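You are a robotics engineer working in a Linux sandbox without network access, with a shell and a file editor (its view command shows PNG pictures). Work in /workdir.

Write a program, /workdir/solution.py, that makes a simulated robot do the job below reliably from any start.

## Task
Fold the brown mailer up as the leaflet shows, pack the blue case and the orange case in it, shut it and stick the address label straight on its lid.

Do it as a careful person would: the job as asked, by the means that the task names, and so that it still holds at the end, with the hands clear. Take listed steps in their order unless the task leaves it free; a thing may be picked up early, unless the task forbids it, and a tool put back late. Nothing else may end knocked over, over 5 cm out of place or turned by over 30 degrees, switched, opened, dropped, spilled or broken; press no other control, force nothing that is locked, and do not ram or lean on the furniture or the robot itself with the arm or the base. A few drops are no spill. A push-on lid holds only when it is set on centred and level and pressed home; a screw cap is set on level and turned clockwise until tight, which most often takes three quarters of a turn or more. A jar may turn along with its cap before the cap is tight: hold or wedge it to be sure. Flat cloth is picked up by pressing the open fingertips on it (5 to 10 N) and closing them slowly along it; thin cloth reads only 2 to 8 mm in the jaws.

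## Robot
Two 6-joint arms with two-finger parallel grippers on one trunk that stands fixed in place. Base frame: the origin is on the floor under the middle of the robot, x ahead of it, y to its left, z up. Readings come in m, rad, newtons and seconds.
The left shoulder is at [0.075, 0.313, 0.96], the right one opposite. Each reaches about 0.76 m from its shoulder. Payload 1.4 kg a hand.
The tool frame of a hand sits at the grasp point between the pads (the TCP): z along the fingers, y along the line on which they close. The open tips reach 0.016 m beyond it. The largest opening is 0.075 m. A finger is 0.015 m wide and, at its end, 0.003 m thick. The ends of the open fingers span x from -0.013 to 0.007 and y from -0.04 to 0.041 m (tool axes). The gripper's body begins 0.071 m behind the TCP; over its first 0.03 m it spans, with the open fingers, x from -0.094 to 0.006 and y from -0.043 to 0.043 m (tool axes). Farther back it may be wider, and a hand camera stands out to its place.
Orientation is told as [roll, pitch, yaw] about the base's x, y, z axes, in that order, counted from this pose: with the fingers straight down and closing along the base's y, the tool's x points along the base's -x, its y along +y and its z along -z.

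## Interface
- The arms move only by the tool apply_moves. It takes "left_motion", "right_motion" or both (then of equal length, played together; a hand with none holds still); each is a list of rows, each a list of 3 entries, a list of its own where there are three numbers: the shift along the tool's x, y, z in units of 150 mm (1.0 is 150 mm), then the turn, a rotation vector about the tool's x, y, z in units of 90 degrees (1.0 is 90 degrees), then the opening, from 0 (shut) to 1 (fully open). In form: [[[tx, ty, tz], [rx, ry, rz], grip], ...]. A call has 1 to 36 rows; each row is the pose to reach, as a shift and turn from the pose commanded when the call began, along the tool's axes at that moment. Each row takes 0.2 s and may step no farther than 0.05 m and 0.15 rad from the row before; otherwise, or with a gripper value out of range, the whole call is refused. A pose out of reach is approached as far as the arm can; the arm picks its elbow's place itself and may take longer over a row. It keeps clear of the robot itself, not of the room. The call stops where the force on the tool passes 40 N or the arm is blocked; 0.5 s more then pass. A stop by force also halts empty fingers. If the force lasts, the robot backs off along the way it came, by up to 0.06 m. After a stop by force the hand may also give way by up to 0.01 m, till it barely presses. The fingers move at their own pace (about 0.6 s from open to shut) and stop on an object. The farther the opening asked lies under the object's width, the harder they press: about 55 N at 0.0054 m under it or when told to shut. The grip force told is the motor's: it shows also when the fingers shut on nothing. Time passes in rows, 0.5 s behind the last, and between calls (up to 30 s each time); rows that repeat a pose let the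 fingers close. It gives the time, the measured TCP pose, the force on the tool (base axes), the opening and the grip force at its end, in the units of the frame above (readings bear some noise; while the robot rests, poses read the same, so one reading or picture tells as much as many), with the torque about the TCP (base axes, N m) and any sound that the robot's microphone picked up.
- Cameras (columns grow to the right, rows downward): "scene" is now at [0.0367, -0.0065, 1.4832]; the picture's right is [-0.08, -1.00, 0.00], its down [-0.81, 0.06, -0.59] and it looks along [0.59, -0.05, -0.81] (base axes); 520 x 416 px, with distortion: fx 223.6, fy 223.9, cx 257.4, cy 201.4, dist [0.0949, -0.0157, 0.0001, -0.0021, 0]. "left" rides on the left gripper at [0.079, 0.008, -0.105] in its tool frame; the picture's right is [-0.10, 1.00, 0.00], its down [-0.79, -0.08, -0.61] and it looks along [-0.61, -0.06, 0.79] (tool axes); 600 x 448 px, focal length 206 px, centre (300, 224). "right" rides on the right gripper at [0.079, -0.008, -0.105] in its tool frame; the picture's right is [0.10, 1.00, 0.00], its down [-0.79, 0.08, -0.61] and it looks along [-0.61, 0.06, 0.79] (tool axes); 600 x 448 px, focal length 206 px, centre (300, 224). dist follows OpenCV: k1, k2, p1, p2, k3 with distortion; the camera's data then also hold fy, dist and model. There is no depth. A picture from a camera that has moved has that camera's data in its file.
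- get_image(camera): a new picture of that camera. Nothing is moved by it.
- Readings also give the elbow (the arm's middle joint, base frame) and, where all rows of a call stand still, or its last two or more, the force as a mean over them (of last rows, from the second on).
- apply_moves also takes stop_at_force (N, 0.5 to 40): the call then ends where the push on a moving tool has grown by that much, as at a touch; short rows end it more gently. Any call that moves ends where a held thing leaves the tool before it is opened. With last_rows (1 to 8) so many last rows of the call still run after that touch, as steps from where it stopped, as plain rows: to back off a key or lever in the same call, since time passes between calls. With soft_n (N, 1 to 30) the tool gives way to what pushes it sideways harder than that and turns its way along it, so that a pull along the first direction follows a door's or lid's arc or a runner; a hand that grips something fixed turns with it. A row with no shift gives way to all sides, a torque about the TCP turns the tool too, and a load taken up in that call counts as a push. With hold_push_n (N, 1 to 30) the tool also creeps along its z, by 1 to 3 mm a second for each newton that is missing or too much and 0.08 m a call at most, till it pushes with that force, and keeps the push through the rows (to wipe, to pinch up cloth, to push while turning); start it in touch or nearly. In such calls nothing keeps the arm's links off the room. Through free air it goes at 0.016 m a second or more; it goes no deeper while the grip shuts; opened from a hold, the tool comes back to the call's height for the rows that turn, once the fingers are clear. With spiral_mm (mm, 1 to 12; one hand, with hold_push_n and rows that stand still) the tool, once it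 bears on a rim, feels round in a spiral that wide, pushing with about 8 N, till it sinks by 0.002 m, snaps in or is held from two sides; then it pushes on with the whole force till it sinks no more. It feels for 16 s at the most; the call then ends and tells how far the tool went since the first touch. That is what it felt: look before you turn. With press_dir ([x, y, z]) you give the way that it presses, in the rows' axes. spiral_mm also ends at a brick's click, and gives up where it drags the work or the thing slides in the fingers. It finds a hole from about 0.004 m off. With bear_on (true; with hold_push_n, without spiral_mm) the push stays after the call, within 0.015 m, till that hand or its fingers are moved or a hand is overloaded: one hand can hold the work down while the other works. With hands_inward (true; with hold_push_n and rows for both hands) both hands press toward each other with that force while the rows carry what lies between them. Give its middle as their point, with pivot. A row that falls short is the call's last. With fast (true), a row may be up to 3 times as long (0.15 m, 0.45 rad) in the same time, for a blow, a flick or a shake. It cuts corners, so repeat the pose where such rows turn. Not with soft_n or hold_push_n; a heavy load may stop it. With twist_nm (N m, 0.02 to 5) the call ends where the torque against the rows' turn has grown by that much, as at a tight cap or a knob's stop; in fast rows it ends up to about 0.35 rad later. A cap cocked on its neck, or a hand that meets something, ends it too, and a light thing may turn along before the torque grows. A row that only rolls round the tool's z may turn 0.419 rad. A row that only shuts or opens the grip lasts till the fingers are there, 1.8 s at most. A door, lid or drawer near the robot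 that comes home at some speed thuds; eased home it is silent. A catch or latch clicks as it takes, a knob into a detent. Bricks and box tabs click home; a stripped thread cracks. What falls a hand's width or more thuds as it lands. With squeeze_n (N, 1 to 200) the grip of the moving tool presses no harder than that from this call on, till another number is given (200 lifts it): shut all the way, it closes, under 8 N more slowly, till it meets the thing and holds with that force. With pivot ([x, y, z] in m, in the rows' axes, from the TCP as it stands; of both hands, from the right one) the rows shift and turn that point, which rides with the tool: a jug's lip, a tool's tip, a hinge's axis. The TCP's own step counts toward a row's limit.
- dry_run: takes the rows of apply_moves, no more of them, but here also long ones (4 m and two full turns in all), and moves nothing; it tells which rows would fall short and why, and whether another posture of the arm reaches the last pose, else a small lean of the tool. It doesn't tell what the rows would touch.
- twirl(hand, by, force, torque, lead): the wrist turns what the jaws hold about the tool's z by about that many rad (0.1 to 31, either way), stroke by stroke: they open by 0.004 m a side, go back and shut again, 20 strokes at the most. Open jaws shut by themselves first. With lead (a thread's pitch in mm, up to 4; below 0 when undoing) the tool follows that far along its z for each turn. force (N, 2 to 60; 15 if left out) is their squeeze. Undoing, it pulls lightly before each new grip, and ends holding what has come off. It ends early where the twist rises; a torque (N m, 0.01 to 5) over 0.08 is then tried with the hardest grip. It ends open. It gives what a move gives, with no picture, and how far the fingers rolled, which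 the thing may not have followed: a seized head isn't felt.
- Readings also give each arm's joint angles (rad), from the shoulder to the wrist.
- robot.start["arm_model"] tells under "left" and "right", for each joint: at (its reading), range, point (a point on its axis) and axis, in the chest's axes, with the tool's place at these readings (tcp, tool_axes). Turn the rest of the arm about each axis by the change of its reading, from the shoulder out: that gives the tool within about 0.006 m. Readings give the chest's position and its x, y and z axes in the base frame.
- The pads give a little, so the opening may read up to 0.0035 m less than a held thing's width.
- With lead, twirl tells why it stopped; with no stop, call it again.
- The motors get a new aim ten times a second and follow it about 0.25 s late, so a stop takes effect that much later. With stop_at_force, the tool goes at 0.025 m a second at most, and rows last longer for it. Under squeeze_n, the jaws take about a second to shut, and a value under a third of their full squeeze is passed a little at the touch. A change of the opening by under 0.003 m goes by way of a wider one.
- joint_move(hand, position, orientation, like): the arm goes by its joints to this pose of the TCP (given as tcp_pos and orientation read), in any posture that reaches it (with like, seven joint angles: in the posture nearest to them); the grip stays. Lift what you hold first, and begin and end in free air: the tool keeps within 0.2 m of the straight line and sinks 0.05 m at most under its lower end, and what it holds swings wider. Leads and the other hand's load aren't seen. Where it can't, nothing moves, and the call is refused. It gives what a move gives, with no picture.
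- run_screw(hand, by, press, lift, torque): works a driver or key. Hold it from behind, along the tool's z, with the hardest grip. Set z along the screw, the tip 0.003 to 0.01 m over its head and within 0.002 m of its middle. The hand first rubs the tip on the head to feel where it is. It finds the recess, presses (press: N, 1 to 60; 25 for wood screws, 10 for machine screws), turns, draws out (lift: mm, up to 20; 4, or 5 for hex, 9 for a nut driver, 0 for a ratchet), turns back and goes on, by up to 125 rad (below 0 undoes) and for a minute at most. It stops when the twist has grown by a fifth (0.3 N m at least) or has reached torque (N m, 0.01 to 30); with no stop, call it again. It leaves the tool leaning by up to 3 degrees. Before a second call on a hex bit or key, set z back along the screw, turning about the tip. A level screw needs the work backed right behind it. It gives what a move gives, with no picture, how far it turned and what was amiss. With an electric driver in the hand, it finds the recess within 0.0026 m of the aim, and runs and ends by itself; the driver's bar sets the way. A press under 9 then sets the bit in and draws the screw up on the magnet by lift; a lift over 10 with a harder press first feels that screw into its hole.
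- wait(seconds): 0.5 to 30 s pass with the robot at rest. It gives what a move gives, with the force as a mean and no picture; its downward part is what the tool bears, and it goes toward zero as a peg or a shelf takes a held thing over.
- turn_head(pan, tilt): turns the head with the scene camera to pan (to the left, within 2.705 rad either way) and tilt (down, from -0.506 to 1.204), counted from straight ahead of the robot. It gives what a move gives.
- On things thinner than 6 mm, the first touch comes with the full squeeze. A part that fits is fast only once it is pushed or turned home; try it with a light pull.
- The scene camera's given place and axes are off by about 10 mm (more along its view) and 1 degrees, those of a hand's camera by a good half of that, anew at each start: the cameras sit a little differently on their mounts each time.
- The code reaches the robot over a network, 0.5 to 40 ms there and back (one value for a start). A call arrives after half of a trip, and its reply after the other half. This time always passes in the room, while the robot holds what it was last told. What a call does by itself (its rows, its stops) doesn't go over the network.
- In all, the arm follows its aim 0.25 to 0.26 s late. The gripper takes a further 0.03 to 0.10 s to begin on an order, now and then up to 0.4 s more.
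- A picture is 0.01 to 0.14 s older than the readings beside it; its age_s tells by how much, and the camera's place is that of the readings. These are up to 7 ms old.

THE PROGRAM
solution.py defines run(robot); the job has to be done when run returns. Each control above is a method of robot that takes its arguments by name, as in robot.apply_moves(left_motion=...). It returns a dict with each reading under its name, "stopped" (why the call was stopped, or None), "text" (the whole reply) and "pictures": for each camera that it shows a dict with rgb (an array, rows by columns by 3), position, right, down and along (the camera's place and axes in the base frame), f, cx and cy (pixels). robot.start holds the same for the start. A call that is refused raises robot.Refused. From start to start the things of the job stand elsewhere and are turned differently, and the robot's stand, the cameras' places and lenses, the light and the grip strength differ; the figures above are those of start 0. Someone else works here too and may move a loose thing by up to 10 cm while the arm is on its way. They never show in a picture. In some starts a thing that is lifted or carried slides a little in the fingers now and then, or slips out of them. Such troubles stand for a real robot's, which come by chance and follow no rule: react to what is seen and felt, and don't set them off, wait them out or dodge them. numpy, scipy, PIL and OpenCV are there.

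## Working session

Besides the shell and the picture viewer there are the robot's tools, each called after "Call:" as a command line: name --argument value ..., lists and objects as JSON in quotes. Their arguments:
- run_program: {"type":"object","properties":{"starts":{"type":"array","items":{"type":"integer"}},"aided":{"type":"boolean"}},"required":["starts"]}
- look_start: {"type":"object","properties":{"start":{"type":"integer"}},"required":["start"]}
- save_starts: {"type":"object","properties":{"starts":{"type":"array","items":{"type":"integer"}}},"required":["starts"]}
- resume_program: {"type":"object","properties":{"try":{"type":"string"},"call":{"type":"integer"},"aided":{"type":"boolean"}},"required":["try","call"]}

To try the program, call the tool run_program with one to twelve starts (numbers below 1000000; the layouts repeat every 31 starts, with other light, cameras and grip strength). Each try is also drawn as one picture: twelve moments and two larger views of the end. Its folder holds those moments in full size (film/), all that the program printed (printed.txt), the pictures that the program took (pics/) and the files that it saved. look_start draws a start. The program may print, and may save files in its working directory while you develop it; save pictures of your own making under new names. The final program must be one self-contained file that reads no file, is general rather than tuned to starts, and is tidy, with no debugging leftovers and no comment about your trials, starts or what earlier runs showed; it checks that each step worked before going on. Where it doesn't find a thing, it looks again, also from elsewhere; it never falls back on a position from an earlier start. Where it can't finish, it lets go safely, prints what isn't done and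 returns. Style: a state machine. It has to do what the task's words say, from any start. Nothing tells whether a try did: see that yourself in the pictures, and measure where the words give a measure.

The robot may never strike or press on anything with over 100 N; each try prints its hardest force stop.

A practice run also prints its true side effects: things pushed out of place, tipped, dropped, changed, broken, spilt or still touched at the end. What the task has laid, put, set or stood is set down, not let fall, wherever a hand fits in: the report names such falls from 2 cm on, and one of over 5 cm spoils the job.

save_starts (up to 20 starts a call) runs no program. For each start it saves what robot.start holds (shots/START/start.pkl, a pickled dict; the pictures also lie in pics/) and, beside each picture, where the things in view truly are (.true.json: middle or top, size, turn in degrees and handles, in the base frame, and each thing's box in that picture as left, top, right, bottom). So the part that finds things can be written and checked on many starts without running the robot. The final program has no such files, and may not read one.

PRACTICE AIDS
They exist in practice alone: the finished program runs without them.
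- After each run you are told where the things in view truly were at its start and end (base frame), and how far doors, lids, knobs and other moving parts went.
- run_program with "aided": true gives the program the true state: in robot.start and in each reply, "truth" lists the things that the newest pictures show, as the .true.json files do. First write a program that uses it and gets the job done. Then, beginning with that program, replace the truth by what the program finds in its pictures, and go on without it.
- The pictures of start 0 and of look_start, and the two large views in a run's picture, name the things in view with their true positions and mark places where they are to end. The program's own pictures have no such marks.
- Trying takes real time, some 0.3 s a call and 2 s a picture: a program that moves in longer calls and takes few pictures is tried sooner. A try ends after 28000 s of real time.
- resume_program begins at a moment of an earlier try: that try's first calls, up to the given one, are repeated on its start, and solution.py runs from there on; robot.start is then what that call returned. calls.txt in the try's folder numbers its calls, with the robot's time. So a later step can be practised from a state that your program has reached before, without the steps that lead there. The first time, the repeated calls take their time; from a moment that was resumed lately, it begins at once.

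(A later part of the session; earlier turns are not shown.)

Call:
run_program --starts '[0,1,2,3,4,5,6,7,8,9,10,11]' --aided true

```text
start 0: the program ran to its end; ended at 606 s after 318 calls; force stops 0; side effects: pin mailer flap is still touched; picture: runs/097_start0/film.png
truly, at the start (base frame, m): brown mailer middle [0.465, 0.047, 0.741], turned -126.0 degrees; blue case middle [0.493, 0.319, 0.748], turned 154.0 degrees; brown mailer inside top [0.468, 0.044, 0.743], turned -126.0 degrees; orange case middle [0.668, 0.281, 0.748], turned -102.0 degrees; address label middle [0.542, -0.262, 0.815], turned -116.0 degrees; brown mailer right front ear middle [0.344, 0.009, 0.741], turned to -0.0 degrees (shut 90.0, open 0.0); brown mailer right inner wall middle [0.364, -0.093, 0.741], turned to -0.0 degrees (shut 90.0, open 0.0); brown mailer right wall top middle [0.382, -0.068, 0.741], turned to -0.0 degrees (shut 90.0, open 0.0); brown mailer right outer wall middle [0.4, -0.043, 0.741], turned to -0.0 degrees (shut 90.0, open 0.0); brown mailer front wall middle [0.403, 0.092, 0.741], turned to 0.0 degrees (shut 90.0, open 0.0); brown mailer right back ear middle [0.467, -0.08, 0.741], turned to 0.0 degrees (shut 90.0, open 0.0); yellow lead middle [0.413, 0.512, 0.743]; brown mailer back wall middle [0.527, 0.001, 0.741], turned to -0.0 degrees (shut 90.0, open 0.0); yellow plug middle [0.39, 0.638, 0.747], turned 5.0 degrees; brown mailer right lid wing middle [0.535, -0.117, 0.741], turned to 0.0 degrees (shut 90.0, open 0.0); brown mailer left front ear middle [0.463, 0.173, 0.741], turned to -0.0 degrees (shut 90.0, open 0.0)
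truly, at the end (base frame, m): brown mailer middle [0.504, 0.11, 0.741], turned -78.0 degrees; blue case middle [0.576, 0.367, 0.748], turned 87.0 degrees; brown mailer inside top [0.508, 0.111, 0.743], turned -78.0 degrees; orange case middle [0.498, 0.142, 0.751], turned -79.0 degrees; brown mailer tuck flap middle [0.566, 0.124, 0.915], turned to 5.5 degrees (shut 90.0, open 0.0); brown mailer right lid wing middle [0.558, 0.052, 0.846], turned to 100.1 degrees (shut 90.0, open 0.0); brown mailer lid middle [0.562, 0.123, 0.844], turned to 1.8 degrees (shut 90.0, open 0.0); brown mailer right wall top middle [0.521, 0.032, 0.797], turned to 79.2 degrees (shut 90.0, open 0.0); brown mailer right back ear middle [0.552, 0.039, 0.77], turned to 89.4 degrees (shut 90.0, open 0.0); brown mailer left lid wing middle [0.542, 0.213, 0.844], turned to 0.9 degrees (shut 90.0, open 0.0); brown mailer back wall middle [0.555, 0.121, 0.769], turned to 83.6 degrees (shut 90.0, open 0.0); brown mailer right inner wall middle [0.52, 0.036, 0.771], turned to 99.9 degrees (shut 90.0, open 0.0); brown mailer right outer wall middle [0.522, 0.029, 0.769], turned to 89.5 degrees (shut 90.0, open 0.0); brown mailer right front ear middle [0.49, 0.025, 0.77], turned to 89.3 degrees (shut 90.0, open 0.0); brown mailer left wall top middle [0.487, 0.189, 0.797], turned to 82.3 degrees (shut 90.0, open 0.0); brown mailer front wall middle [0.452, 0.099, 0.768], turned to 82.0 degrees (shut 90.0, open 0.0)
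truly, parts that move: brown mailer right front ear turns from 90 (shut) to 0 (open) degrees: -0 at the start, -0 to 155.5 on the way, 89.3 at the end; brown mailer right inner wall turns from 90 (shut) to 0 (open) degrees: -0 at the start, -0 to 111.8 on the way, 99.9 at the end; brown mailer right wall top turns from 90 (shut) to 0 (open) degrees: -0 at the start, -0.1 to 88.9 on the way, 79.2 at the end; brown mailer right outer wall turns from 90 (shut) to 0 (open) degrees: -0 at the start, -1.6 to 90.8 on the way, 89.5 at the end; brown mailer front wall turns from 90 (shut) to 0 (open) degrees: 0 at the start, -3.4 to 91.8 on the way, 82 at the end; brown mailer right back ear turns from 90 (shut) to 0 (open) degrees: 0 at the start, -4.9 to 156.5 on the way, 89.4 at the end; brown mailer back wall turns from 90 (shut) to 0 (open) degrees: -0 at the start, -0 to 139.9 on the way, 83.6 at the end; brown mailer right lid wing turns from 90 (shut) to 0 (open) degrees: 0 at the start, 0 to 172 on the way, 100.1 at the end

start 1: the program ran to its end; ended at 323 s after 157 calls; force stops 0; side effects: pin mailer front is still touched; pin mailer flap is still touched; picture: runs/097_start1/film.png
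truly, at the start (base frame, m): brown mailer middle [0.378, 0.051, 0.741], turned -121.0 degrees; blue case middle [0.606, 0.287, 0.748], turned -146.0 degrees; brown mailer inside top [0.381, 0.049, 0.743], turned -121.0 degrees; orange case middle [0.436, 0.377, 0.748], turned -43.0 degrees; address label middle [0.479, -0.222, 0.815], turned -105.0 degrees; brown mailer right wall top middle [0.304, -0.07, 0.741], turned to -0.0 degrees (shut 90.0, open 0.0); brown mailer right inner wall middle [0.288, -0.096, 0.741], turned to -0.0 degrees (shut 90.0, open 0.0); brown mailer right outer wall middle [0.32, -0.044, 0.741], turned to -0.0 degrees (shut 90.0, open 0.0); brown mailer right front ear middle [0.261, 0.004, 0.741], turned to -0.0 degrees (shut 90.0, open 0.0); brown mailer left front ear middle [0.367, 0.177, 0.741], turned to -0.0 degrees (shut 90.0, open 0.0); brown mailer right back ear middle [0.39, -0.075, 0.741], turned to 0.0 degrees (shut 90.0, open 0.0); brown mailer front wall middle [0.313, 0.091, 0.741], turned to 0.0 degrees (shut 90.0, open 0.0); brown mailer left wall top middle [0.452, 0.172, 0.741], turned to -0.0 degrees (shut 90.0, open 0.0); brown mailer left outer wall middle [0.436, 0.146, 0.741], turned to -0.0 degrees (shut 90.0, open 0.0); brown mailer left inner wall middle [0.468, 0.197, 0.741], turned to -0.0 degrees (shut 90.0, open 0.0); brown mailer back wall middle [0.444, 0.011, 0.741], turned to -0.0 degrees (shut 90.0, open 0.0)
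truly, at the end (base frame, m): brown mailer middle [0.421, 0.015, 0.741], turned -91.0 degrees; blue case middle [0.606, 0.287, 0.748], turned -146.0 degrees; brown mailer inside top [0.425, 0.015, 0.743], turned -91.0 degrees; orange case middle [0.467, 0.407, 0.748], turned -90.0 degrees; brown mailer right front ear middle [0.371, -0.085, 0.767], turned to 0.4 degrees (shut 90.0, open 0.0); brown mailer front wall middle [0.373, 0.016, 0.769], turned to 92.2 degrees (shut 90.0, open 0.0); brown mailer left wall top middle [0.424, 0.157, 0.744], turned to 0.4 degrees (shut 90.0, open 0.0); brown mailer left front ear middle [0.395, 0.102, 0.767], turned to 72.5 degrees (shut 90.0, open 0.0); brown mailer left outer wall middle [0.423, 0.126, 0.743], turned to 2.1 degrees (shut 90.0, open 0.0); brown mailer left lid wing middle [0.454, 0.106, 0.843], turned to -1.4 degrees (shut 90.0, open 0.0); brown mailer left back ear middle [0.467, 0.115, 0.767], turned to 2.5 degrees (shut 90.0, open 0.0); brown mailer left inner wall middle [0.425, 0.187, 0.745], turned to -0.1 degrees (shut 90.0, open 0.0); brown mailer right outer wall middle [0.419, -0.096, 0.742], turned to 0.3 degrees (shut 90.0, open 0.0); brown mailer right back ear middle [0.464, -0.087, 0.767], turned to 0.3 degrees (shut 90.0, open 0.0); brown mailer back wall middle [0.466, 0.014, 0.769], turned to 99.9 degrees (shut 90.0, open 0.0); brown mailer right wall top middle [0.418, -0.127, 0.742], turned to 0.6 degrees (shut 90.0, open 0.0)
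truly, parts that move: brown mailer right wall top turns from 90 (shut) to 0 (open) degrees: -0 at the start, -0 to 0.6 on the way, 0.6 at the end; brown mailer right inner wall turns from 90 (shut) to 0 (open) degrees: -0 at the start, -0 to 0.4 on the way, 0.4 at the end; brown mailer right outer wall turns from 90 (shut) to 0 (open) degrees: -0 at the start, -1.6 to 2.2 on the way, 0.3 at the end; brown mailer right front ear turns from 90 (shut) to 0 (open) degrees: -0 at the start, -0 to 0.4 on the way, 0.4 at the end; brown mailer left front ear turns from 90 (shut) to 0 (open) degrees: -0 at the start, -0.9 to 129.7 on the way, 72.5 at the end; brown mailer right back ear turns from 90 (shut) to 0 (open) degrees: 0 at the start, -5.1 to 1.1 on the way, 0.3 at the end; brown mailer front wall turns from 90 (shut) to 0 (open) degrees: 0 at the start, -3.4 to 92.3 on the way, 92.2 at the end; brown mailer left wall top turns from 90 (shut) to 0 (open) degrees: -0 at the start, -2.4 to 10.9 on the way, 0.4 at the end

start 2: the program ran to its end; ended at 138 s after 58 calls; force stops 0; side effects: none; picture: runs/097_start2/film.png
truly, at the start (base frame, m): brown mailer middle [0.382, 0.059, 0.741], turned -106.0 degrees; blue case middle [0.427, 0.284, 0.748], turned 76.0 degrees; brown mailer inside top [0.385, 0.058, 0.743], turned -106.0 degrees; orange case middle [0.24, 0.156, 0.748], turned -120.0 degrees; address label middle [0.509, -0.315, 0.815], turned -77.0 degrees; brown mailer right inner wall middle [0.334, -0.106, 0.741], turned to -0.0 degrees (shut 90.0, open 0.0); brown mailer right wall top middle [0.342, -0.077, 0.741], turned to -0.0 degrees (shut 90.0, open 0.0); brown mailer left front ear middle [0.337, 0.178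, 0.741], turned to -0.0 degrees (shut 90.0, open 0.0); brown mailer right outer wall middle [0.351, -0.047, 0.741], turned to -0.0 degrees (shut 90.0, open 0.0); brown mailer right front ear middle [0.281, -0.017, 0.741], turned to -0.0 degrees (shut 90.0, open 0.0); brown mailer left wall top middle [0.421, 0.195, 0.741], turned to -0.0 degrees (shut 90.0, open 0.0); brown mailer left inner wall middle [0.43, 0.224, 0.741], turned to -0.0 degrees (shut 90.0, open 0.0); brown mailer left outer wall middle [0.413, 0.166, 0.741], turned to -0.0 degrees (shut 90.0, open 0.0); brown mailer right back ear middle [0.426, -0.059, 0.741], turned to 0.0 degrees (shut 90.0, open 0.0); brown mailer front wall middle [0.308, 0.081, 0.741], turned to 0.0 degrees (shut 90.0, open 0.0); brown mailer left back ear middle [0.482, 0.135, 0.741], turned to 0.0 degrees (shut 90.0, open 0.0)
truly, at the end (base frame, m): brown mailer middle [0.382, 0.059, 0.741], turned -106.0 degrees; blue case middle [0.427, 0.284, 0.748], turned 76.0 degrees; brown mailer inside top [0.385, 0.058, 0.743], turned -106.0 degrees; orange case middle [0.24, 0.156, 0.748], turned -120.0 degrees; address label middle [0.509, -0.315, 0.815], turned -77.0 degrees; yellow lead middle [0.263, 0.462, 0.743]; green lead middle [0.347, 0.462, 0.743]; yellow plug middle [0.286, 0.588, 0.747], turned 1.0 degrees; green plug middle [0.324, 0.588, 0.747], turned 177.0 degrees; yellow plug middle [0.24, 0.588, 0.747], turned 5.0 degrees; green plug middle [0.37, 0.588, 0.747], turned 1.0 degrees; brown mailer left inner wall middle [0.43, 0.224, 0.741], turned to -0.0 degrees (shut 90.0, open 0.0); brown mailer left front ear middle [0.337, 0.178, 0.741], turned to -0.0 degrees (shut 90.0, open 0.0); label feeder middle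 [0.556, -0.305, 0.777], turned -77.0 degrees; brown mailer left wall top middle [0.421, 0.195, 0.741], turned to -0.0 degrees (shut 90.0, open 0.0); brown mailer left outer wall middle [0.413, 0.166, 0.741], turned to -0.0 degrees (shut 90.0, open 0.0)
truly, parts that move: brown mailer right inner wall turns from 90 (shut) to 0 (open) degrees: -0 at the start, -0 to -0 on the way, -0 at the end; brown mailer right wall top turns from 90 (shut) to 0 (open) degrees: -0 at the start, -0 to -0 on the way, -0 at the end; brown mailer left front ear turns from 90 (shut) to 0 (open) degrees: -0 at the start, -0 to -0 on the way, -0 at the end; brown mailer right outer wall turns from 90 (shut) to 0 (open) degrees: -0 at the start, -0 to -0 on the way, -0 at the end; brown mailer right front ear turns from 90 (shut) to 0 (open) degrees: -0 at the start, -0 to -0 on the way, -0 at the end; brown mailer left wall top turns from 90 (shut) to 0 (open) degrees: -0 at the start, -0 to -0 on the way, -0 at the end; brown mailer left inner wall turns from 90 (shut) to 0 (open) degrees: -0 at the start, -0 to -0 on the way, -0 at the end; brown mailer left outer wall turns from 90 (shut) to 0 (open) degrees: -0 at the start, -0 to -0 on the way, -0 at the end

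start 3: the program ran to its end; ended at 411 s after 202 calls; force stops 0; side effects: pin mailer front is still touched; pin mailer left side is still touched; pin mailer left inner is still touched; picture: runs/097_start3/film.png
truly, at the start (base frame, m): brown mailer middle [0.417, -0.071, 0.741], turned -56.0 degrees; blue case middle [0.37, 0.2, 0.748], turned -42.0 degrees; brown mailer inside top [0.421, -0.068, 0.743], turned -56.0 degrees; orange case middle [0.567, 0.16, 0.748], turned 106.0 degrees; address label middle [0.553, -0.394, 0.815], turned -61.0 degrees; brown mailer left inner wall middle [0.322, 0.072, 0.741], turned to -0.0 degrees (shut 90.0, open 0.0); brown mailer left wall top middle [0.338, 0.047, 0.741], turned to -0.0 degrees (shut 90.0, open 0.0); brown mailer left outer wall middle [0.356, 0.022, 0.741], turned to -0.0 degrees (shut 90.0, open 0.0); brown mailer left back ear middle [0.424, 0.056, 0.741], turned to 0.0 degrees (shut 90.0, open 0.0); brown mailer left front ear middle [0.298, -0.028, 0.741], turned to -0.0 degrees (shut 90.0, open 0.0); brown mailer front wall middle [0.354, -0.113, 0.741], turned to 0.0 degrees (shut 90.0, open 0.0); brown mailer left lid wing middle [0.493, 0.091, 0.741], turned to 0.0 degrees (shut 90.0, open 0.0); brown mailer right front ear middle [0.411, -0.197, 0.741], turned to -0.0 degrees (shut 90.0, open 0.0); brown mailer back wall middle [0.481, -0.028, 0.741], turned to -0.0 degrees (shut 90.0, open 0.0); brown mailer right outer wall middle [0.479, -0.163, 0.741], turned to -0.0 degrees (shut 90.0, open 0.0); brown mailer lid middle [0.544, 0.014, 0.741], turned to -0.0 degrees (shut 90.0, open 0.0)
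truly, at the end (base frame, m): brown mailer middle [0.437, -0.081, 0.741], turned -80.0 degrees; blue case middle [0.633, 0.259, 0.748], turned -91.0 degrees; brown mailer inside top [0.441, -0.08, 0.743], turned -80.0 degrees; orange case middle [0.398, 0.263, 0.748], turned 60.0 degrees; brown mailer left inner wall middle [0.424, -0.011, 0.772], turned to 92.2 degrees (shut 90.0, open 0.0); brown mailer left outer wall middle [0.422, 0.001, 0.769], turned to 90.4 degrees (shut 90.0, open 0.0); brown mailer left back ear middle [0.453, 0.003, 0.77], turned to 90.0 degrees (shut 90.0, open 0.0); brown mailer right front ear middle [0.407, -0.189, 0.767], turned to 0.3 degrees (shut 90.0, open 0.0); brown mailer front wall middle [0.388, -0.09, 0.769], turned to 90.7 degrees (shut 90.0, open 0.0); brown mailer right outer wall middle [0.457, -0.19, 0.742], turned to 0.7 degrees (shut 90.0, open 0.0); brown mailer back wall middle [0.489, -0.071, 0.769], turned to 83.5 degrees (shut 90.0, open 0.0); brown mailer left lid wing middle [0.479, 0.02, 0.844], turned to 1.5 degrees (shut 90.0, open 0.0); brown mailer right wall top middle [0.462, -0.22, 0.742], turned to 0.6 degrees (shut 90.0, open 0.0); brown mailer right back ear middle [0.507, -0.171, 0.767], turned to 0.2 degrees (shut 90.0, open 0.0); brown mailer lid middle [0.496, -0.07, 0.844], turned to 1.2 degrees (shut 90.0, open 0.0); brown mailer right inner wall middle [0.468, -0.25, 0.743], turned to 0.4 degrees (shut 90.0, open 0.0)
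truly, parts that move: brown mailer left inner wall turns from 90 (shut) to 0 (open) degrees: -0 at the start, -5 to 92.2 on the way, 92.2 at the end; brown mailer left wall top turns from 90 (shut) to 0 (open) degrees: -0 at the start, -3.5 to 95.1 on the way, 76.1 at the end; brown mailer left outer wall turns from 90 (shut) to 0 (open) degrees: -0 at the start, -0 to 90.5 on the way, 90.4 at the end; brown mailer left back ear turns from 90 (shut) to 0 (open) degrees: 0 at the start, -4.4 to 156.5 on the way, 90 at the end; brown mailer left front ear turns from 90 (shut) to 0 (open) degrees: -0 at the start, -0.9 to 151.9 on the way, 90 at the end; brown mailer front wall turns from 90 (shut) to 0 (open) degrees: 0 at the start, -5.6 to 91.6 on the way, 90.7 at the end; brown mailer left lid wing turns from 90 (shut) to 0 (open) degrees: 0 at the start, 0 to 2.7 on the way, 1.5 at the end; brown mailer right front ear turns from 90 (shut) to 0 (open) degrees: -0 at the start, -0 to 0.4 on the way, 0.3 at the end

start 4: the program ran to its end; ended at 349 s after 179 calls; force stops 0; side effects: pin mailer front is still touched; pin mailer left front ear is still touched; picture: runs/097_start4/film.png
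truly, at the start (base frame, m): brown mailer middle [0.353, 0.104, 0.741], turned -111.0 degrees; blue case middle [0.313, 0.351, 0.748], turned -69.0 degrees; brown mailer inside top [0.356, 0.102, 0.743], turned -111.0 degrees; orange case middle [0.542, 0.278, 0.748], turned -74.0 degrees; address label middle [0.406, -0.263, 0.815], turned -56.0 degrees; brown mailer right inner wall middle [0.291, -0.057, 0.741], turned to -0.0 degrees (shut 90.0, open 0.0); brown mailer right wall top middle [0.302, -0.029, 0.741], turned to -0.0 degrees (shut 90.0, open 0.0); brown mailer right outer wall middle [0.313, 0.0, 0.741], turned to -0.0 degrees (shut 90.0, open 0.0); brown mailer right front ear middle [0.246, 0.036, 0.741], turned to -0.0 degrees (shut 90.0, open 0.0); brown mailer left inner wall middle [0.414, 0.264, 0.741], turned to -0.0 degrees (shut 90.0, open 0.0); brown mailer left wall top middle [0.403, 0.236, 0.741], turned to -0.0 degrees (shut 90.0, open 0.0); brown mailer right back ear middle [0.387, -0.018, 0.741], turned to 0.0 degrees (shut 90.0, open 0.0); brown mailer left front ear middle [0.318, 0.225, 0.741], turned to -0.0 degrees (shut 90.0, open 0.0); brown mailer left outer wall middle [0.392, 0.207, 0.741], turned to -0.0 degrees (shut 90.0, open 0.0); brown mailer front wall middle [0.281, 0.131, 0.741], turned to 0.0 degrees (shut 90.0, open 0.0); brown mailer back wall middle [0.425, 0.076, 0.741], turned to -0.0 degrees (shut 90.0, open 0.0)
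truly, at the end (base frame, m): brown mailer middle [0.441, 0.044, 0.741], turned -114.0 degrees; blue case middle [0.313, 0.351, 0.748], turned -69.0 degrees; brown mailer inside top [0.445, 0.043, 0.743], turned -114.0 degrees; orange case middle [0.618, 0.276, 0.748], turned -91.0 degrees; brown mailer left front ear middle [0.448, 0.129, 0.768], turned to 90.4 degrees (shut 90.0, open 0.0); brown mailer left outer wall middle [0.487, 0.145, 0.743], turned to 3.0 degrees (shut 90.0, open 0.0); brown mailer right front ear middle [0.354, -0.027, 0.767], turned to 0.0 degrees (shut 90.0, open 0.0); brown mailer front wall middle [0.396, 0.065, 0.769], turned to 89.7 degrees (shut 90.0, open 0.0); brown mailer left wall top middle [0.5, 0.173, 0.746], turned to 22.1 degrees (shut 90.0, open 0.0); brown mailer left back ear middle [0.535, 0.113, 0.766], turned to 2.7 degrees (shut 90.0, open 0.0); brown mailer right outer wall middle [0.395, -0.057, 0.742], turned to 0.9 degrees (shut 90.0, open 0.0); brown mailer left inner wall middle [0.511, 0.198, 0.758], turned to -0.7 degrees (shut 90.0, open 0.0); brown mailer back wall middle [0.495, 0.02, 0.768], turned to 70.1 degrees (shut 90.0, open 0.0); brown mailer right wall top middle [0.382, -0.085, 0.742], turned to 0.6 degrees (shut 90.0, open 0.0); brown mailer left lid wing middle [0.557, 0.093, 0.838], turned to -0.6 degrees (shut 90.0, open 0.0); brown mailer right back ear middle [0.452, -0.072, 0.766], turned to 0.1 degrees (shut 90.0, open 0.0)
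truly, parts that move: brown mailer right inner wall turns from 90 (shut) to 0 (open) degrees: -0 at the start, -0 to 0.5 on the way, 0.4 at the end; brown mailer right wall top turns from 90 (shut) to 0 (open) degrees: -0 at the start, -0 to 0.7 on the way, 0.6 at the end; brown mailer right outer wall turns from 90 (shut) to 0 (open) degrees: -0 at the start, -2.2 to 1.5 on the way, 0.9 at the end; brown mailer right front ear turns from 90 (shut) to 0 (open) degrees: -0 at the start, -0 to 0.1 on the way, 0 at the end; brown mailer left inner wall turns from 90 (shut) to 0 (open) degrees: -0 at the start, -4.3 to 12.4 on the way, -0.7 at the end; brown mailer left wall top turns from 90 (shut) to 0 (open) degrees: -0 at the start, -3.2 to 31.8 on the way, 22.1 at the end; brown mailer right back ear turns from 90 (shut) to 0 (open) degrees: 0 at the start, -4.6 to 1.3 on the way, 0.1 at the end; brown mailer left front ear turns from 90 (shut) to 0 (open) degrees: -0 at the start, -1.4 to 159 on the way, 90.4 at the end

start 5: the program ran to its end; ended at 766 s after 423 calls; force stops 0; side effects: none; picture: runs/097_start5/film.png
truly, at the start (base frame, m): brown mailer middle [0.488, -0.024, 0.741], turned 100.0 degrees; blue case middle [0.442, 0.272, 0.748], turned -165.0 degrees; brown mailer inside top [0.484, -0.025, 0.743], turned 100.0 degrees; orange case middle [0.355, 0.271, 0.748], turned 4.0 degrees; address label middle [0.5, -0.318, 0.815], turned -70.0 degrees; brown mailer right lid wing middle [0.322, 0.04, 0.741], turned to 0.0 degrees (shut 90.0, open 0.0); brown mailer tuck flap middle [0.268, -0.063, 0.741], turned to -0.0 degrees (shut 90.0, open 0.0); brown mailer right back ear middle [0.396, 0.063, 0.741],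 turned to 0.0 degrees (shut 90.0, open 0.0); brown mailer lid middle [0.338, -0.051, 0.741], turned to -0.0 degrees (shut 90.0, open 0.0); brown mailer right inner wall middle [0.458, 0.145, 0.741], turned to -0.0 degrees (shut 90.0, open 0.0); brown mailer left lid wing middle [0.354, -0.141, 0.741], turned to 0.0 degrees (shut 90.0, open 0.0); brown mailer right wall top middle [0.463, 0.116, 0.741], turned to -0.0 degrees (shut 90.0, open 0.0); brown mailer right outer wall middle [0.469, 0.085, 0.741], turned to -0.0 degrees (shut 90.0, open 0.0); brown mailer back wall middle [0.412, -0.038, 0.741], turned to -0.0 degrees (shut 90.0, open 0.0); brown mailer left back ear middle [0.432, -0.137, 0.741], turned to 0.0 degrees (shut 90.0, open 0.0); brown mailer right front ear middle [0.545, 0.089, 0.741], turned to -0.0 degrees (shut 90.0, open 0.0)
truly, at the end (base frame, m): brown mailer middle [0.479, 0.088, 0.741], turned -77.0 degrees; blue case middle [0.488, 0.056, 0.751], turned 105.0 degrees; orange case middle [0.47, 0.116, 0.751], turned -78.0 degrees; address label middle [0.484, 0.074, 0.797], turned -78.0 degrees; yellow lead middle [0.313, 0.512, 0.743]; green lead middle [0.397, 0.512, 0.743]; yellow plug middle [0.29, 0.638, 0.747], turned 5.0 degrees; yellow plug middle [0.336, 0.638, 0.747], turned 1.0 degrees; green plug middle [0.374, 0.638, 0.747], turned 177.0 degrees; label feeder middle [0.546, -0.302, 0.777], turned -70.0 degrees; green plug middle [0.42, 0.638, 0.747], turned 1.0 degrees; brown mailer left wall top middle [0.462, 0.167, 0.797], turned to 82.3 degrees (shut 90.0, open 0.0); brown mailer left outer wall middle [0.461, 0.17, 0.769], turned to 89.5 degrees (shut 90.0, open 0.0); green knurled adaptor middle [0.46, -0.675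, 0.767], turned -90.0 degrees; brown mailer left inner wall middle [0.463, 0.163, 0.771], turned to 96.9 degrees (shut 90.0, open 0.0); brown mailer left lid wing middle [0.465, 0.158, 0.774], turned to 93.8 degrees (shut 90.0, open 0.0)
truly, parts that move: brown mailer right lid wing turns from 90 (shut) to 0 (open) degrees: 0 at the start, 0 to 172 on the way, 99.7 at the end; brown mailer tuck flap turns from 90 (shut) to 0 (open) degrees: -0 at the start, -0 to 117 on the way, 87.9 at the end; brown mailer right back ear turns from 90 (shut) to 0 (open) degrees: 0 at the start, -5 to 156.5 on the way, 89.4 at the end; brown mailer lid turns from 90 (shut) to 0 (open) degrees: -0 at the start, -2.2 to 99.7 on the way, 91.4 at the end; brown mailer right inner wall turns from 90 (shut) to 0 (open) degrees: -0 at the start, -0 to 112.3 on the way, 97.8 at the end; brown mailer left lid wing turns from 90 (shut) to 0 (open) degrees: 0 at the start, 0 to 163.1 on the way, 93.8 at the end; brown mailer right wall top turns from 90 (shut) to 0 (open) degrees: -0 at the start, -0.2 to 86.9 on the way, 81.3 at the end; brown mailer right outer wall turns from 90 (shut) to 0 (open) degrees: -0 at the start, -1.6 to 91.1 on the way, 89.5 at the end

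start 6: the program ran to its end; ended at 664 s after 369 calls; force stops 0; side effects: none; picture: runs/097_start6/film.png
truly, at the start (base frame, m): brown mailer middle [0.394, 0.131, 0.741], turned -153.0 degrees; blue case middle [0.527, 0.323, 0.748], turned -1.0 degrees; brown mailer inside top [0.396, 0.128, 0.743], turned -153.0 degrees; orange case middle [0.42, 0.329, 0.748], turned -82.0 degrees; address label middle [0.481, -0.253, 0.815], turned -62.0 degrees; brown mailer right back ear middle [0.339, 0.017, 0.741], turned to 0.0 degrees (shut 90.0, open 0.0); brown mailer right inner wall middle [0.242, 0.052, 0.741], turned to -0.0 degrees (shut 90.0, open 0.0); brown mailer right wall top middle [0.268, 0.066, 0.741], turned to -0.0 degrees (shut 90.0, open 0.0); brown mailer right lid wing middle [0.383, -0.047, 0.741], turned to 0.0 degrees (shut 90.0, open 0.0); brown mailer front wall middle [0.359, 0.199, 0.741], turned to 0.0 degrees (shut 90.0, open 0.0); brown mailer right outer wall middle [0.296, 0.08, 0.741], turned to -0.0 degrees (shut 90.0, open 0.0); brown mailer right front ear middle [0.27, 0.151, 0.741], turned to -0.0 degrees (shut 90.0, open 0.0); brown mailer left front ear middle [0.45, 0.245, 0.741], turned to -0.0 degrees (shut 90.0, open 0.0); brown mailer back wall middle [0.43, 0.063, 0.741], turned to -0.0 degrees (shut 90.0, open 0.0); brown mailer lid middle [0.465, -0.004, 0.741], turned to -0.0 degrees (shut 90.0, open 0.0); brown mailer left outer wall middle [0.493, 0.182, 0.741], turned to -0.0 degrees (shut 90.0, open 0.0)
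truly, at the end (base frame, m): brown mailer middle [0.583, 0.112, 0.741], turned -82.0 degrees; blue case middle [0.582, 0.079, 0.751], turned -72.0 degrees; brown mailer inside top [0.587, 0.113, 0.743], turned -82.0 degrees; orange case middle [0.57, 0.142, 0.751], turned -83.0 degrees; address label middle [0.481, -0.253, 0.815], turned -62.0 degrees; yellow lead middle [0.263, 0.562, 0.743]; green lead middle [0.347, 0.562, 0.743]; green knurled adaptor middle [0.41, -0.625, 0.767], turned -90.0 degrees; yellow plug middle [0.286, 0.688, 0.747], turned 1.0 degrees; green plug middle [0.324, 0.688, 0.747], turned 178.0 degrees; label feeder middle [0.524, -0.231, 0.777], turned -62.0 degrees; green plug middle [0.37, 0.688, 0.747], turned 1.0 degrees; yellow knurled adaptor middle [0.53, -0.625, 0.767], turned -90.0 degrees; fittings board middle [0.5, -0.655, 0.748], turned -90.0 degrees; brown mailer left wall top middle [0.572, 0.192, 0.797], turned to 81.9 degrees (shut 90.0, open 0.0); brown mailer left lid wing middle [0.584, 0.182, 0.825], turned to 99.9 degrees (shut 90.0, open 0.0)
truly, parts that move: brown mailer right back ear turns from 90 (shut) to 0 (open) degrees: 0 at the start, -5.5 to 157.5 on the way, 89.4 at the end; brown mailer right inner wall turns from 90 (shut) to 0 (open) degrees: -0 at the start, -0 to 105.8 on the way, 95.8 at the end; brown mailer right wall top turns from 90 (shut) to 0 (open) degrees: -0 at the start, -0 to 88.1 on the way, 83.4 at the end; brown mailer right lid wing turns from 90 (shut) to 0 (open) degrees: 0 at the start, -0.1 to 172 on the way, 101 at the end; brown mailer front wall turns from 90 (shut) to 0 (open) degrees: 0 at the start, -5.9 to 91.5 on the way, 82 at the end; brown mailer right outer wall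 turns from 90 (shut) to 0 (open) degrees: -0 at the start, -1.8 to 91.3 on the way, 89.4 at the end; brown mailer right front ear turns from 90 (shut) to 0 (open) degrees: -0 at the start, -0 to 155.7 on the way, 89.3 at the end; brown mailer left front ear turns from 90 (shut) to 0 (open) degrees: -0 at the start, -1.3 to 149.9 on the way, 89.3 at the end

start 7: the program ran to its end; ended at 203 s after 94 calls; force stops 1, the hardest at 40 N; side effects: pin mailer left inner is still touched; picture: runs/097_start7/film.png
truly, at the start (base frame, m): brown mailer middle [0.357, 0.062, 0.741], turned -103.0 degrees; blue case middle [0.523, 0.387, 0.748], turned 136.0 degrees; brown mailer inside top [0.361, 0.061, 0.743], turned -103.0 degrees; orange case middle [0.364, 0.343, 0.748], turned -129.0 degrees; address label middle [0.464, -0.254, 0.815], turned -99.0 degrees; brown mailer right front ear middle [0.26, -0.019, 0.741], turned to -0.0 degrees (shut 90.0, open 0.0); brown mailer left front ear middle [0.307, 0.178, 0.741], turned to -0.0 degrees (shut 90.0, open 0.0); brown mailer right outer wall middle [0.332, -0.046, 0.741], turned to -0.0 degrees (shut 90.0, open 0.0); brown mailer right wall top middle [0.324, -0.076, 0.741], turned to -0.0 degrees (shut 90.0, open 0.0); brown mailer left wall top middle [0.39, 0.2, 0.741], turned to -0.0 degrees (shut 90.0, open 0.0); brown mailer left inner wall middle [0.396, 0.229, 0.741], turned to -0.0 degrees (shut 90.0, open 0.0); brown mailer right inner wall middle [0.318, -0.105, 0.741], turned to -0.0 degrees (shut 90.0, open 0.0); brown mailer left outer wall middle [0.382, 0.17, 0.741], turned to -0.0 degrees (shut 90.0, open 0.0); brown mailer front wall middle [0.282, 0.079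, 0.741], turned to 0.0 degrees (shut 90.0, open 0.0); brown mailer right back ear middle [0.407, -0.054, 0.741], turned to 0.0 degrees (shut 90.0, open 0.0); brown mailer left back ear middle [0.454, 0.143, 0.741], turned to 0.0 degrees (shut 90.0, open 0.0)
truly, at the end (base frame, m): brown mailer middle [0.41, 0.055, 0.742], turned -79.0 degrees; blue case middle [0.523, 0.387, 0.748], turned 136.0 degrees; brown mailer inside top [0.414, 0.056, 0.743], turned -79.0 degrees; orange case middle [0.573, 0.313, 0.748], turned -89.0 degrees; address label middle [0.464, -0.254, 0.815], turned -99.0 degrees; brown mailer left inner wall middle [0.378, 0.222, 0.76], turned to 4.0 degrees (shut 90.0, open 0.0); brown mailer left wall top middle [0.383, 0.194, 0.751], turned to 4.3 degrees (shut 90.0, open 0.0); brown mailer right outer wall middle [0.431, -0.054, 0.742], turned to 0.2 degrees (shut 90.0, open 0.0); brown mailer front wall middle [0.335, 0.041, 0.742], turned to 0.1 degrees (shut 90.0, open 0.0); brown mailer right front ear middle [0.355, -0.058, 0.742], turned to 0.1 degrees (shut 90.0, open 0.0); brown mailer left outer wall middle [0.389, 0.164, 0.746], turned to 8.9 degrees (shut 90.0, open 0.0); brown mailer back wall middle [0.486, 0.07, 0.742], turned to 0.0 degrees (shut 90.0, open 0.0); brown mailer right wall top middle [0.437, -0.084, 0.742], turned to 0.4 degrees (shut 90.0, open 0.0); brown mailer right back ear middle [0.503, -0.03, 0.742], turned to 0.2 degrees (shut 90.0, open 0.0); brown mailer left front ear middle [0.317, 0.141, 0.742], turned to 0.0 degrees (shut 90.0, open 0.0); brown mailer right inner wall middle [0.442, -0.113, 0.742], turned to -0.0 degrees (shut 90.0, open 0.0)
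truly, parts that move: brown mailer right front ear turns from 90 (shut) to 0 (open) degrees: -0 at the start, -0 to 0.1 on the way, 0.1 at the end; brown mailer left front ear turns from 90 (shut) to 0 (open) degrees: -0 at the start, -0 to -0 on the way, 0 at the end; brown mailer right outer wall turns from 90 (shut) to 0 (open) degrees: -0 at the start, -0 to 0.2 on the way, 0.2 at the end; brown mailer right wall top turns from 90 (shut) to 0 (open) degrees: -0 at the start, -0 to 0.4 on the way, 0.4 at the end; brown mailer left wall top turns from 90 (shut) to 0 (open) degrees: -0 at the start, -0.1 to 12.1 on the way, 4.3 at the end; brown mailer left inner wall turns from 90 (shut) to 0 (open) degrees: -0 at the start, -0 to 10.9 on the way, 4 at the end; brown mailer right inner wall turns from 90 (shut) to 0 (open) degrees: -0 at the start, -0 to -0 on the way, -0 at the end; brown mailer left outer wall turns from 90 (shut) to 0 (open) degrees: -0 at the start, -0 to 22 on the way, 8.9 at the end

start 8: the program ran to its end; ended at 359 s after 189 calls; force stops 0; side effects: pin mailer front is still touched; pin mailer left inner is still touched; picture: runs/097_start8/film.png
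truly, at the start (base frame, m): brown mailer middle [0.374, 0.108, 0.741], turned -141.0 degrees; blue case middle [0.391, 0.335, 0.748], turned -32.0 degrees; brown mailer inside top [0.376, 0.105, 0.743], turned -141.0 degrees; orange case middle [0.56, 0.272, 0.748], turned -86.0 degrees; address label middle [0.348, -0.263, 0.815], turned -53.0 degrees; brown mailer right inner wall middle [0.24, 0.0, 0.741], turned to -0.0 degrees (shut 90.0, open 0.0); brown mailer right wall top middle [0.264, 0.019, 0.741], turned to -0.0 degrees (shut 90.0, open 0.0); brown mailer left front ear middle [0.405, 0.231, 0.741], turned to -0.0 degrees (shut 90.0, open 0.0); brown mailer right back ear middle [0.343, -0.014, 0.741], turned to 0.0 degrees (shut 90.0, open 0.0); brown mailer right outer wall middle [0.288, 0.038, 0.741], turned to -0.0 degrees (shut 90.0, open 0.0); brown mailer front wall middle [0.326, 0.168, 0.741], turned to 0.0 degrees (shut 90.0, open 0.0); brown mailer right lid wing middle [0.399, -0.068, 0.741], turned to 0.0 degrees (shut 90.0, open 0.0); brown mailer left outer wall middle [0.46, 0.178, 0.741], turned to -0.0 degrees (shut 90.0, open 0.0); brown mailer right front ear middle [0.248, 0.103, 0.741], turned to -0.0 degrees (shut 90.0, open 0.0); brown mailer left wall top middle [0.484, 0.198, 0.741], turned to -0.0 degrees (shut 90.0, open 0.0); brown mailer left inner wall middle [0.507, 0.216, 0.741], turned to -0.0 degrees (shut 90.0, open 0.0)
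truly, at the end (base frame, m): brown mailer middle [0.46, 0.049, 0.741], turned -73.0 degrees; blue case middle [0.451, 0.382, 0.748], turned -90.0 degrees; brown mailer inside top [0.464, 0.05, 0.743], turned -73.0 degrees; orange case middle [0.633, 0.278, 0.748], turned -91.0 degrees; address label middle [0.348, -0.263, 0.815], turned -53.0 degrees; brown mailer left inner wall middle [0.413, 0.201, 0.784], turned to 9.5 degrees (shut 90.0, open 0.0); brown mailer right front ear middle [0.443, -0.063, 0.767], turned to 0.1 degrees (shut 90.0, open 0.0); brown mailer front wall middle [0.413, 0.034, 0.769], turned to 90.4 degrees (shut 90.0, open 0.0); brown mailer left wall top middle [0.42, 0.18, 0.764], turned to 11.1 degrees (shut 90.0, open 0.0); brown mailer left outer wall middle [0.428, 0.153, 0.752], turned to 21.7 degrees (shut 90.0, open 0.0); brown mailer right outer wall middle [0.493, -0.057, 0.742], turned to 0.5 degrees (shut 90.0, open 0.0); brown mailer left front ear middle [0.409, 0.12, 0.767], turned to 81.7 degrees (shut 90.0, open 0.0); brown mailer right wall top middle [0.502, -0.087, 0.742], turned to 0.6 degrees (shut 90.0, open 0.0); brown mailer left back ear middle [0.484, 0.159, 0.769], turned to 31.9 degrees (shut 90.0, open 0.0); brown mailer right back ear middle [0.551, -0.029, 0.763], turned to 0.2 degrees (shut 90.0, open 0.0); brown mailer back wall middle [0.523, 0.068, 0.764], turned to 55.5 degrees (shut 90.0, open 0.0)
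truly, parts that move: brown mailer right inner wall turns from 90 (shut) to 0 (open) degrees: -0 at the start, -0 to 0.5 on the way, 0.5 at the end; brown mailer right wall top turns from 90 (shut) to 0 (open) degrees: -0 at the start, -0.1 to 0.7 on the way, 0.6 at the end; brown mailer left front ear turns from 90 (shut) to 0 (open) degrees: -0 at the start, -0.9 to 146.2 on the way, 81.7 at the end; brown mailer right back ear turns from 90 (shut) to 0 (open) degrees: 0 at the start, -4.2 to 1 on the way, 0.2 at the end; brown mailer right outer wall turns from 90 (shut) to 0 (open) degrees: -0 at the start, -1.7 to 2 on the way, 0.5 at the end; brown mailer front wall turns from 90 (shut) to 0 (open) degrees: 0 at the start, -2.5 to 92.2 on the way, 90.4 at the end; brown mailer right lid wing turns from 90 (shut) to 0 (open) degrees: 0 at the start, -0.1 to 1 on the way, 1 at the end; brown mailer left outer wall turns from 90 (shut) to 0 (open) degrees: -0 at the start, -0 to 22.5 on the way, 21.7 at the end

start 9: the program ran to its end; ended at 359 s after 188 calls; force stops 0; side effects: pin mailer front is still touched; pin mailer left inner is still touched; picture: runs/097_start9/film.png
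truly, at the start (base frame, m): brown mailer middle [0.457, 0.099, 0.741], turned 145.0 degrees; blue case middle [0.371, 0.362, 0.748], turned 110.0 degrees; brown mailer inside top [0.455, 0.095, 0.743], turned 145.0 degrees; orange case middle [0.615, 0.362, 0.748], turned -58.0 degrees; address label middle [0.435, -0.241, 0.815], turned -66.0 degrees; brown mailer right lid wing middle [0.294, 0.026, 0.741], turned to 0.0 degrees (shut 90.0, open 0.0); brown mailer right front ear middle [0.418, 0.219, 0.741], turned to -0.0 degrees (shut 90.0, open 0.0); brown mailer right inner wall middle [0.317, 0.197, 0.741], turned to -0.0 degrees (shut 90.0, open 0.0); brown mailer right wall top middle [0.341, 0.18, 0.741], turned to -0.0 degrees (shut 90.0, open 0.0); brown mailer tuck flap middle [0.328, -0.085, 0.741], turned to -0.0 degrees (shut 90.0, open 0.0); brown mailer right outer wall middle [0.366, 0.162, 0.741], turned to -0.0 degrees (shut 90.0, open 0.0); brown mailer lid middle [0.37, -0.026, 0.741], turned to -0.0 degrees (shut 90.0, open 0.0); brown mailer right back ear middle [0.331, 0.095, 0.741], turned to 0.0 degrees (shut 90.0, open 0.0); brown mailer back wall middle [0.413, 0.035, 0.741], turned to -0.0 degrees (shut 90.0, open 0.0); brown mailer front wall middle [0.501, 0.161, 0.741], turned to 0.0 degrees (shut 90.0, open 0.0); brown mailer left lid wing middle [0.445, -0.079, 0.741], turned to 0.0 degrees (shut 90.0, open 0.0)
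truly, at the end (base frame, m): brown mailer middle [0.44, 0.053, 0.741], turned -107.0 degrees; blue case middle [0.303, 0.373, 0.748], turned 147.0 degrees; brown mailer inside top [0.444, 0.052, 0.743], turned -107.0 degrees; orange case middle [0.615, 0.362, 0.748], turned -58.0 degrees; address label middle [0.435, -0.241, 0.815], turned -66.0 degrees; brown mailer left inner wall middle [0.487, 0.209, 0.779], turned to 10.2 degrees (shut 90.0, open 0.0); brown mailer right front ear middle [0.365, -0.03, 0.767], turned to 0.5 degrees (shut 90.0, open 0.0); brown mailer front wall middle [0.393, 0.067, 0.769], turned to 91.0 degrees (shut 90.0, open 0.0); brown mailer left wall top middle [0.48, 0.186, 0.76], turned to 11.6 degrees (shut 90.0, open 0.0); brown mailer right outer wall middle [0.409, -0.053, 0.742], turned to 1.0 degrees (shut 90.0, open 0.0); brown mailer left outer wall middle [0.472, 0.158, 0.75], turned to 17.8 degrees (shut 90.0, open 0.0); brown mailer right wall top middle [0.4, -0.083, 0.743], turned to 0.7 degrees (shut 90.0, open 0.0); brown mailer left front ear middle [0.437, 0.139, 0.767], turned to 85.3 degrees (shut 90.0, open 0.0); brown mailer right back ear middle [0.473, -0.062, 0.763], turned to 0.2 degrees (shut 90.0, open 0.0); brown mailer back wall middle [0.503, 0.035, 0.764], turned to 54.7 degrees (shut 90.0, open 0.0); brown mailer left back ear middle [0.523, 0.132, 0.768], turned to 26.1 degrees (shut 90.0, open 0.0)
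truly, parts that move: brown mailer right lid wing turns from 90 (shut) to 0 (open) degrees: 0 at the start, -0.1 to 1 on the way, 1 at the end; brown mailer right front ear turns from 90 (shut) to 0 (open) degrees: -0 at the start, -0 to 0.5 on the way, 0.5 at the end; brown mailer right inner wall turns from 90 (shut) to 0 (open) degrees: -0 at the start, -0 to 0.5 on the way, 0.5 at the end; brown mailer right wall top turns from 90 (shut) to 0 (open) degrees: -0 at the start, -0.1 to 0.8 on the way, 0.7 at the end; brown mailer tuck flap turns from 90 (shut) to 0 (open) degrees: -0 at the start, -0 to 1.3 on the way, 1.3 at the end; brown mailer right outer wall turns from 90 (shut) to 0 (open) degrees: -0 at the start, -1.6 to 2.1 on the way, 1 at the end; brown mailer lid turns from 90 (shut) to 0 (open) degrees: -0 at the start, -0 to 11.6 on the way, 0.2 at the end; brown mailer right back ear turns from 90 (shut) to 0 (open) degrees: 0 at the start, -4.9 to 1 on the way, 0.2 at the end

start 10: the program ran to its end; ended at 408 s after 205 calls; force stops 0; side effects: pin mailer front is still touched; pin mailer left front ear is still touched; picture: runs/097_start10/film.png
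truly, at the start (base frame, m): brown mailer middle [0.409, 0.022, 0.741], turned 121.0 degrees; blue case middle [0.261, 0.353, 0.748], turned 8.0 degrees; brown mailer inside top [0.405, 0.02, 0.743], turned 121.0 degrees; orange case middle [0.492, 0.355, 0.748], turned 94.0 degrees; address label middle [0.358, -0.253, 0.815], turned -71.0 degrees; brown mailer lid middle [0.278, -0.057, 0.741], turned to -0.0 degrees (shut 90.0, open 0.0); brown mailer tuck flap middle [0.217, -0.093, 0.741], turned to -0.0 degrees (shut 90.0, open 0.0); brown mailer back wall middle [0.343, -0.018, 0.741], turned to -0.0 degrees (shut 90.0, open 0.0); brown mailer right lid wing middle [0.231, 0.022, 0.741], turned to 0.0 degrees (shut 90.0, open 0.0); brown mailer right inner wall middle [0.321, 0.169, 0.741], turned to -0.0 degrees (shut 90.0, open 0.0); brown mailer left lid wing middle [0.325, -0.135, 0.741], turned to 0.0 degrees (shut 90.0, open 0.0); brown mailer right back ear middle [0.292, 0.07, 0.741], turned to 0.0 degrees (shut 90.0, open 0.0); brown mailer right wall top middle [0.336, 0.144, 0.741], turned to -0.0 degrees (shut 90.0, open 0.0); brown mailer left back ear middle [0.396, -0.104, 0.741], turned to 0.0 degrees (shut 90.0, open 0.0); brown mailer right outer wall middle [0.352, 0.117, 0.741], turned to -0.0 degrees (shut 90.0, open 0.0); brown mailer right front ear middle [0.422, 0.148, 0.741], turned to -0.0 degrees (shut 90.0, open 0.0)
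truly, at the end (base frame, m): brown mailer middle [0.396, 0.049, 0.741], turned -106.0 degrees; blue case middle [0.261, 0.353, 0.748], turned 8.0 degrees; brown mailer inside top [0.4, 0.048, 0.743], turned -106.0 degrees; orange case middle [0.559, 0.339, 0.748], turned 90.0 degrees; address label middle [0.358, -0.253, 0.815], turned -71.0 degrees; brown mailer left front ear middle [0.391, 0.133, 0.767], turned to 91.7 degrees (shut 90.0, open 0.0); brown mailer left outer wall middle [0.427, 0.155, 0.743], turned to 3.2 degrees (shut 90.0, open 0.0); brown mailer front wall middle [0.349, 0.063, 0.769], turned to 90.1 degrees (shut 90.0, open 0.0); brown mailer right front ear middle [0.321, -0.035, 0.767], turned to 0.2 degrees (shut 90.0, open 0.0); brown mailer left back ear middle [0.474, 0.132, 0.768], turned to 3.6 degrees (shut 90.0, open 0.0); brown mailer left wall top middle [0.435, 0.185, 0.746], turned to 22.4 degrees (shut 90.0, open 0.0); brown mailer right outer wall middle [0.366, -0.058, 0.742], turned to 1.0 degrees (shut 90.0, open 0.0); brown mailer left inner wall middle [0.443, 0.211, 0.759], turned to -0.6 degrees (shut 90.0, open 0.0); brown mailer back wall middle [0.448, 0.034, 0.769], turned to 82.1 degrees (shut 90.0, open 0.0); brown mailer left lid wing middle [0.482, 0.12, 0.844], turned to 1.5 degrees (shut 90.0, open 0.0); brown mailer right wall top middle [0.357, -0.087, 0.742], turned to 0.4 degrees (shut 90.0, open 0.0)
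truly, parts that move: brown mailer lid turns from 90 (shut) to 0 (open) degrees: -0 at the start, -0.3 to 11.5 on the way, 0.8 at the end; brown mailer tuck flap turns from 90 (shut) to 0 (open) degrees: -0 at the start, -0 to 1.4 on the way, 1.2 at the end; brown mailer back wall turns from 90 (shut) to 0 (open) degrees: -0 at the start, -0 to 139.9 on the way, 82.1 at the end; brown mailer right lid wing turns from 90 (shut) to 0 (open) degrees: 0 at the start, -0.1 to 1.2 on the way, 1.1 at the end; brown mailer right inner wall turns from 90 (shut) to 0 (open) degrees: -0 at the start, -0 to 0.2 on the way, 0.1 at the end; brown mailer left lid wing turns from 90 (shut) to 0 (open) degrees: 0 at the start, -3.1 to 2.7 on the way, 1.5 at the end; brown mailer right back ear turns from 90 (shut) to 0 (open) degrees: 0 at the start, -5 to 1.1 on the way, 0.3 at the end; brown mailer right wall top turns from 90 (shut) to 0 (open) degrees: -0 at the start, -0 to 0.4 on the way, 0.4 at the end

start 11: the program ran to its end; ended at 189 s after 87 calls; force stops 1, the hardest at 40 N; side effects: none; picture: runs/097_start11/film.png
truly, at the start (base frame, m): brown mailer middle [0.414, 0.058, 0.741], turned 37.0 degrees; blue case middle [0.458, 0.371, 0.748], turned -168.0 degrees; brown mailer inside top [0.412, 0.062, 0.743], turned 37.0 degrees; orange case middle [0.652, 0.268, 0.748], turned 16.0 degrees; address label middle [0.445, -0.245, 0.815], turned -93.0 degrees; brown mailer tuck flap middle [0.28, 0.238, 0.741], turned to -0.0 degrees (shut 90.0, open 0.0); brown mailer left wall top middle [0.3, -0.027, 0.741], turned to -0.0 degrees (shut 90.0, open 0.0); brown mailer left inner wall middle [0.276, -0.045, 0.741], turned to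 -0.0 degrees (shut 90.0, open 0.0); brown mailer left front ear middle [0.378, -0.063, 0.741], turned to -0.0 degrees (shut 90.0, open 0.0); brown mailer left outer wall middle [0.325, -0.008, 0.741], turned to -0.0 degrees (shut 90.0, open 0.0); brown mailer lid middle [0.322, 0.18, 0.741], turned to -0.0 degrees (shut 90.0, open 0.0); brown mailer right lid wing middle [0.396, 0.236, 0.741], turned to 0.0 degrees (shut 90.0, open 0.0); brown mailer left back ear middle [0.288, 0.058, 0.741], turned to 0.0 degrees (shut 90.0, open 0.0); brown mailer left lid wing middle [0.249, 0.125, 0.741], turned to 0.0 degrees (shut 90.0, open 0.0); brown mailer back wall middle [0.368, 0.12, 0.741], turned to -0.0 degrees (shut 90.0, open 0.0); brown mailer front wall middle [0.46, -0.003, 0.741], turned to 0.0 degrees (shut 90.0, open 0.0)
truly, at the end (base frame, m): brown mailer middle [0.419, 0.038, 0.742], turned -23.0 degrees; blue case middle [0.458, 0.371, 0.748], turned -168.0 degrees; brown mailer inside top [0.42, 0.042, 0.743], turned -23.0 degrees; orange case middle [0.656, 0.28, 0.748], turned 91.0 degrees; address label middle [0.445, -0.245, 0.815], turned -93.0 degrees; brown mailer right front ear middle [0.482, -0.071, 0.742], turned to 0.0 degrees (shut 90.0, open 0.0); brown mailer right lid wing middle [0.564, 0.142, 0.742], turned to 0.1 degrees (shut 90.0, open 0.0); brown mailer tuck flap middle [0.508, 0.244, 0.742], turned to 0.0 degrees (shut 90.0, open 0.0); brown mailer right outer wall middle [0.52, -0.006, 0.742], turned to 0.1 degrees (shut 90.0, open 0.0); brown mailer right wall top middle [0.549, -0.018, 0.742], turned to 0.0 degrees (shut 90.0, open 0.0); brown mailer front wall middle [0.388, -0.032, 0.742], turned to 0.0 degrees (shut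 90.0, open 0.0); brown mailer lid middle [0.479, 0.178, 0.742], turned to 0.0 degrees (shut 90.0, open 0.0); brown mailer right inner wall middle [0.576, -0.03, 0.742], turned to 0.0 degrees (shut 90.0, open 0.0); brown mailer right back ear middle [0.542, 0.067, 0.742], turned to 0.2 degrees (shut 90.0, open 0.0); brown mailer back wall middle [0.449, 0.109, 0.742], turned to -0.0 degrees (shut 90.0, open 0.0); label feeder middle [0.493, -0.248, 0.777], turned -93.0 degrees
truly, parts that move: brown mailer tuck flap turns from 90 (shut) to 0 (open) degrees: -0 at the start, -0 to 0.1 on the way, 0 at the end; brown mailer left wall top turns from 90 (shut) to 0 (open) degrees: -0 at the start, -0 to -0 on the way, -0 at the end; brown mailer left inner wall turns from 90 (shut) to 0 (open) degrees: -0 at the start, -0 to -0 on the way, -0 at the end; brown mailer left front ear turns from 90 (shut) to 0 (open) degrees: -0 at the start, -0 to 0.1 on the way, 0.1 at the end; brown mailer left outer wall turns from 90 (shut) to 0 (open) degrees: -0 at the start, -0 to -0 on the way, 0 at the end; brown mailer lid turns from 90 (shut) to 0 (open) degrees: -0 at the start, -0 to -0 on the way, 0 at the end; brown mailer right lid wing turns from 90 (shut) to 0 (open) degrees: 0 at the start, 0 to 0.1 on the way, 0.1 at the end; brown mailer left back ear turns from 90 (shut) to 0 (open) degrees: 0 at the start, 0 to 0.2 on the way, 0.2 at the end
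```

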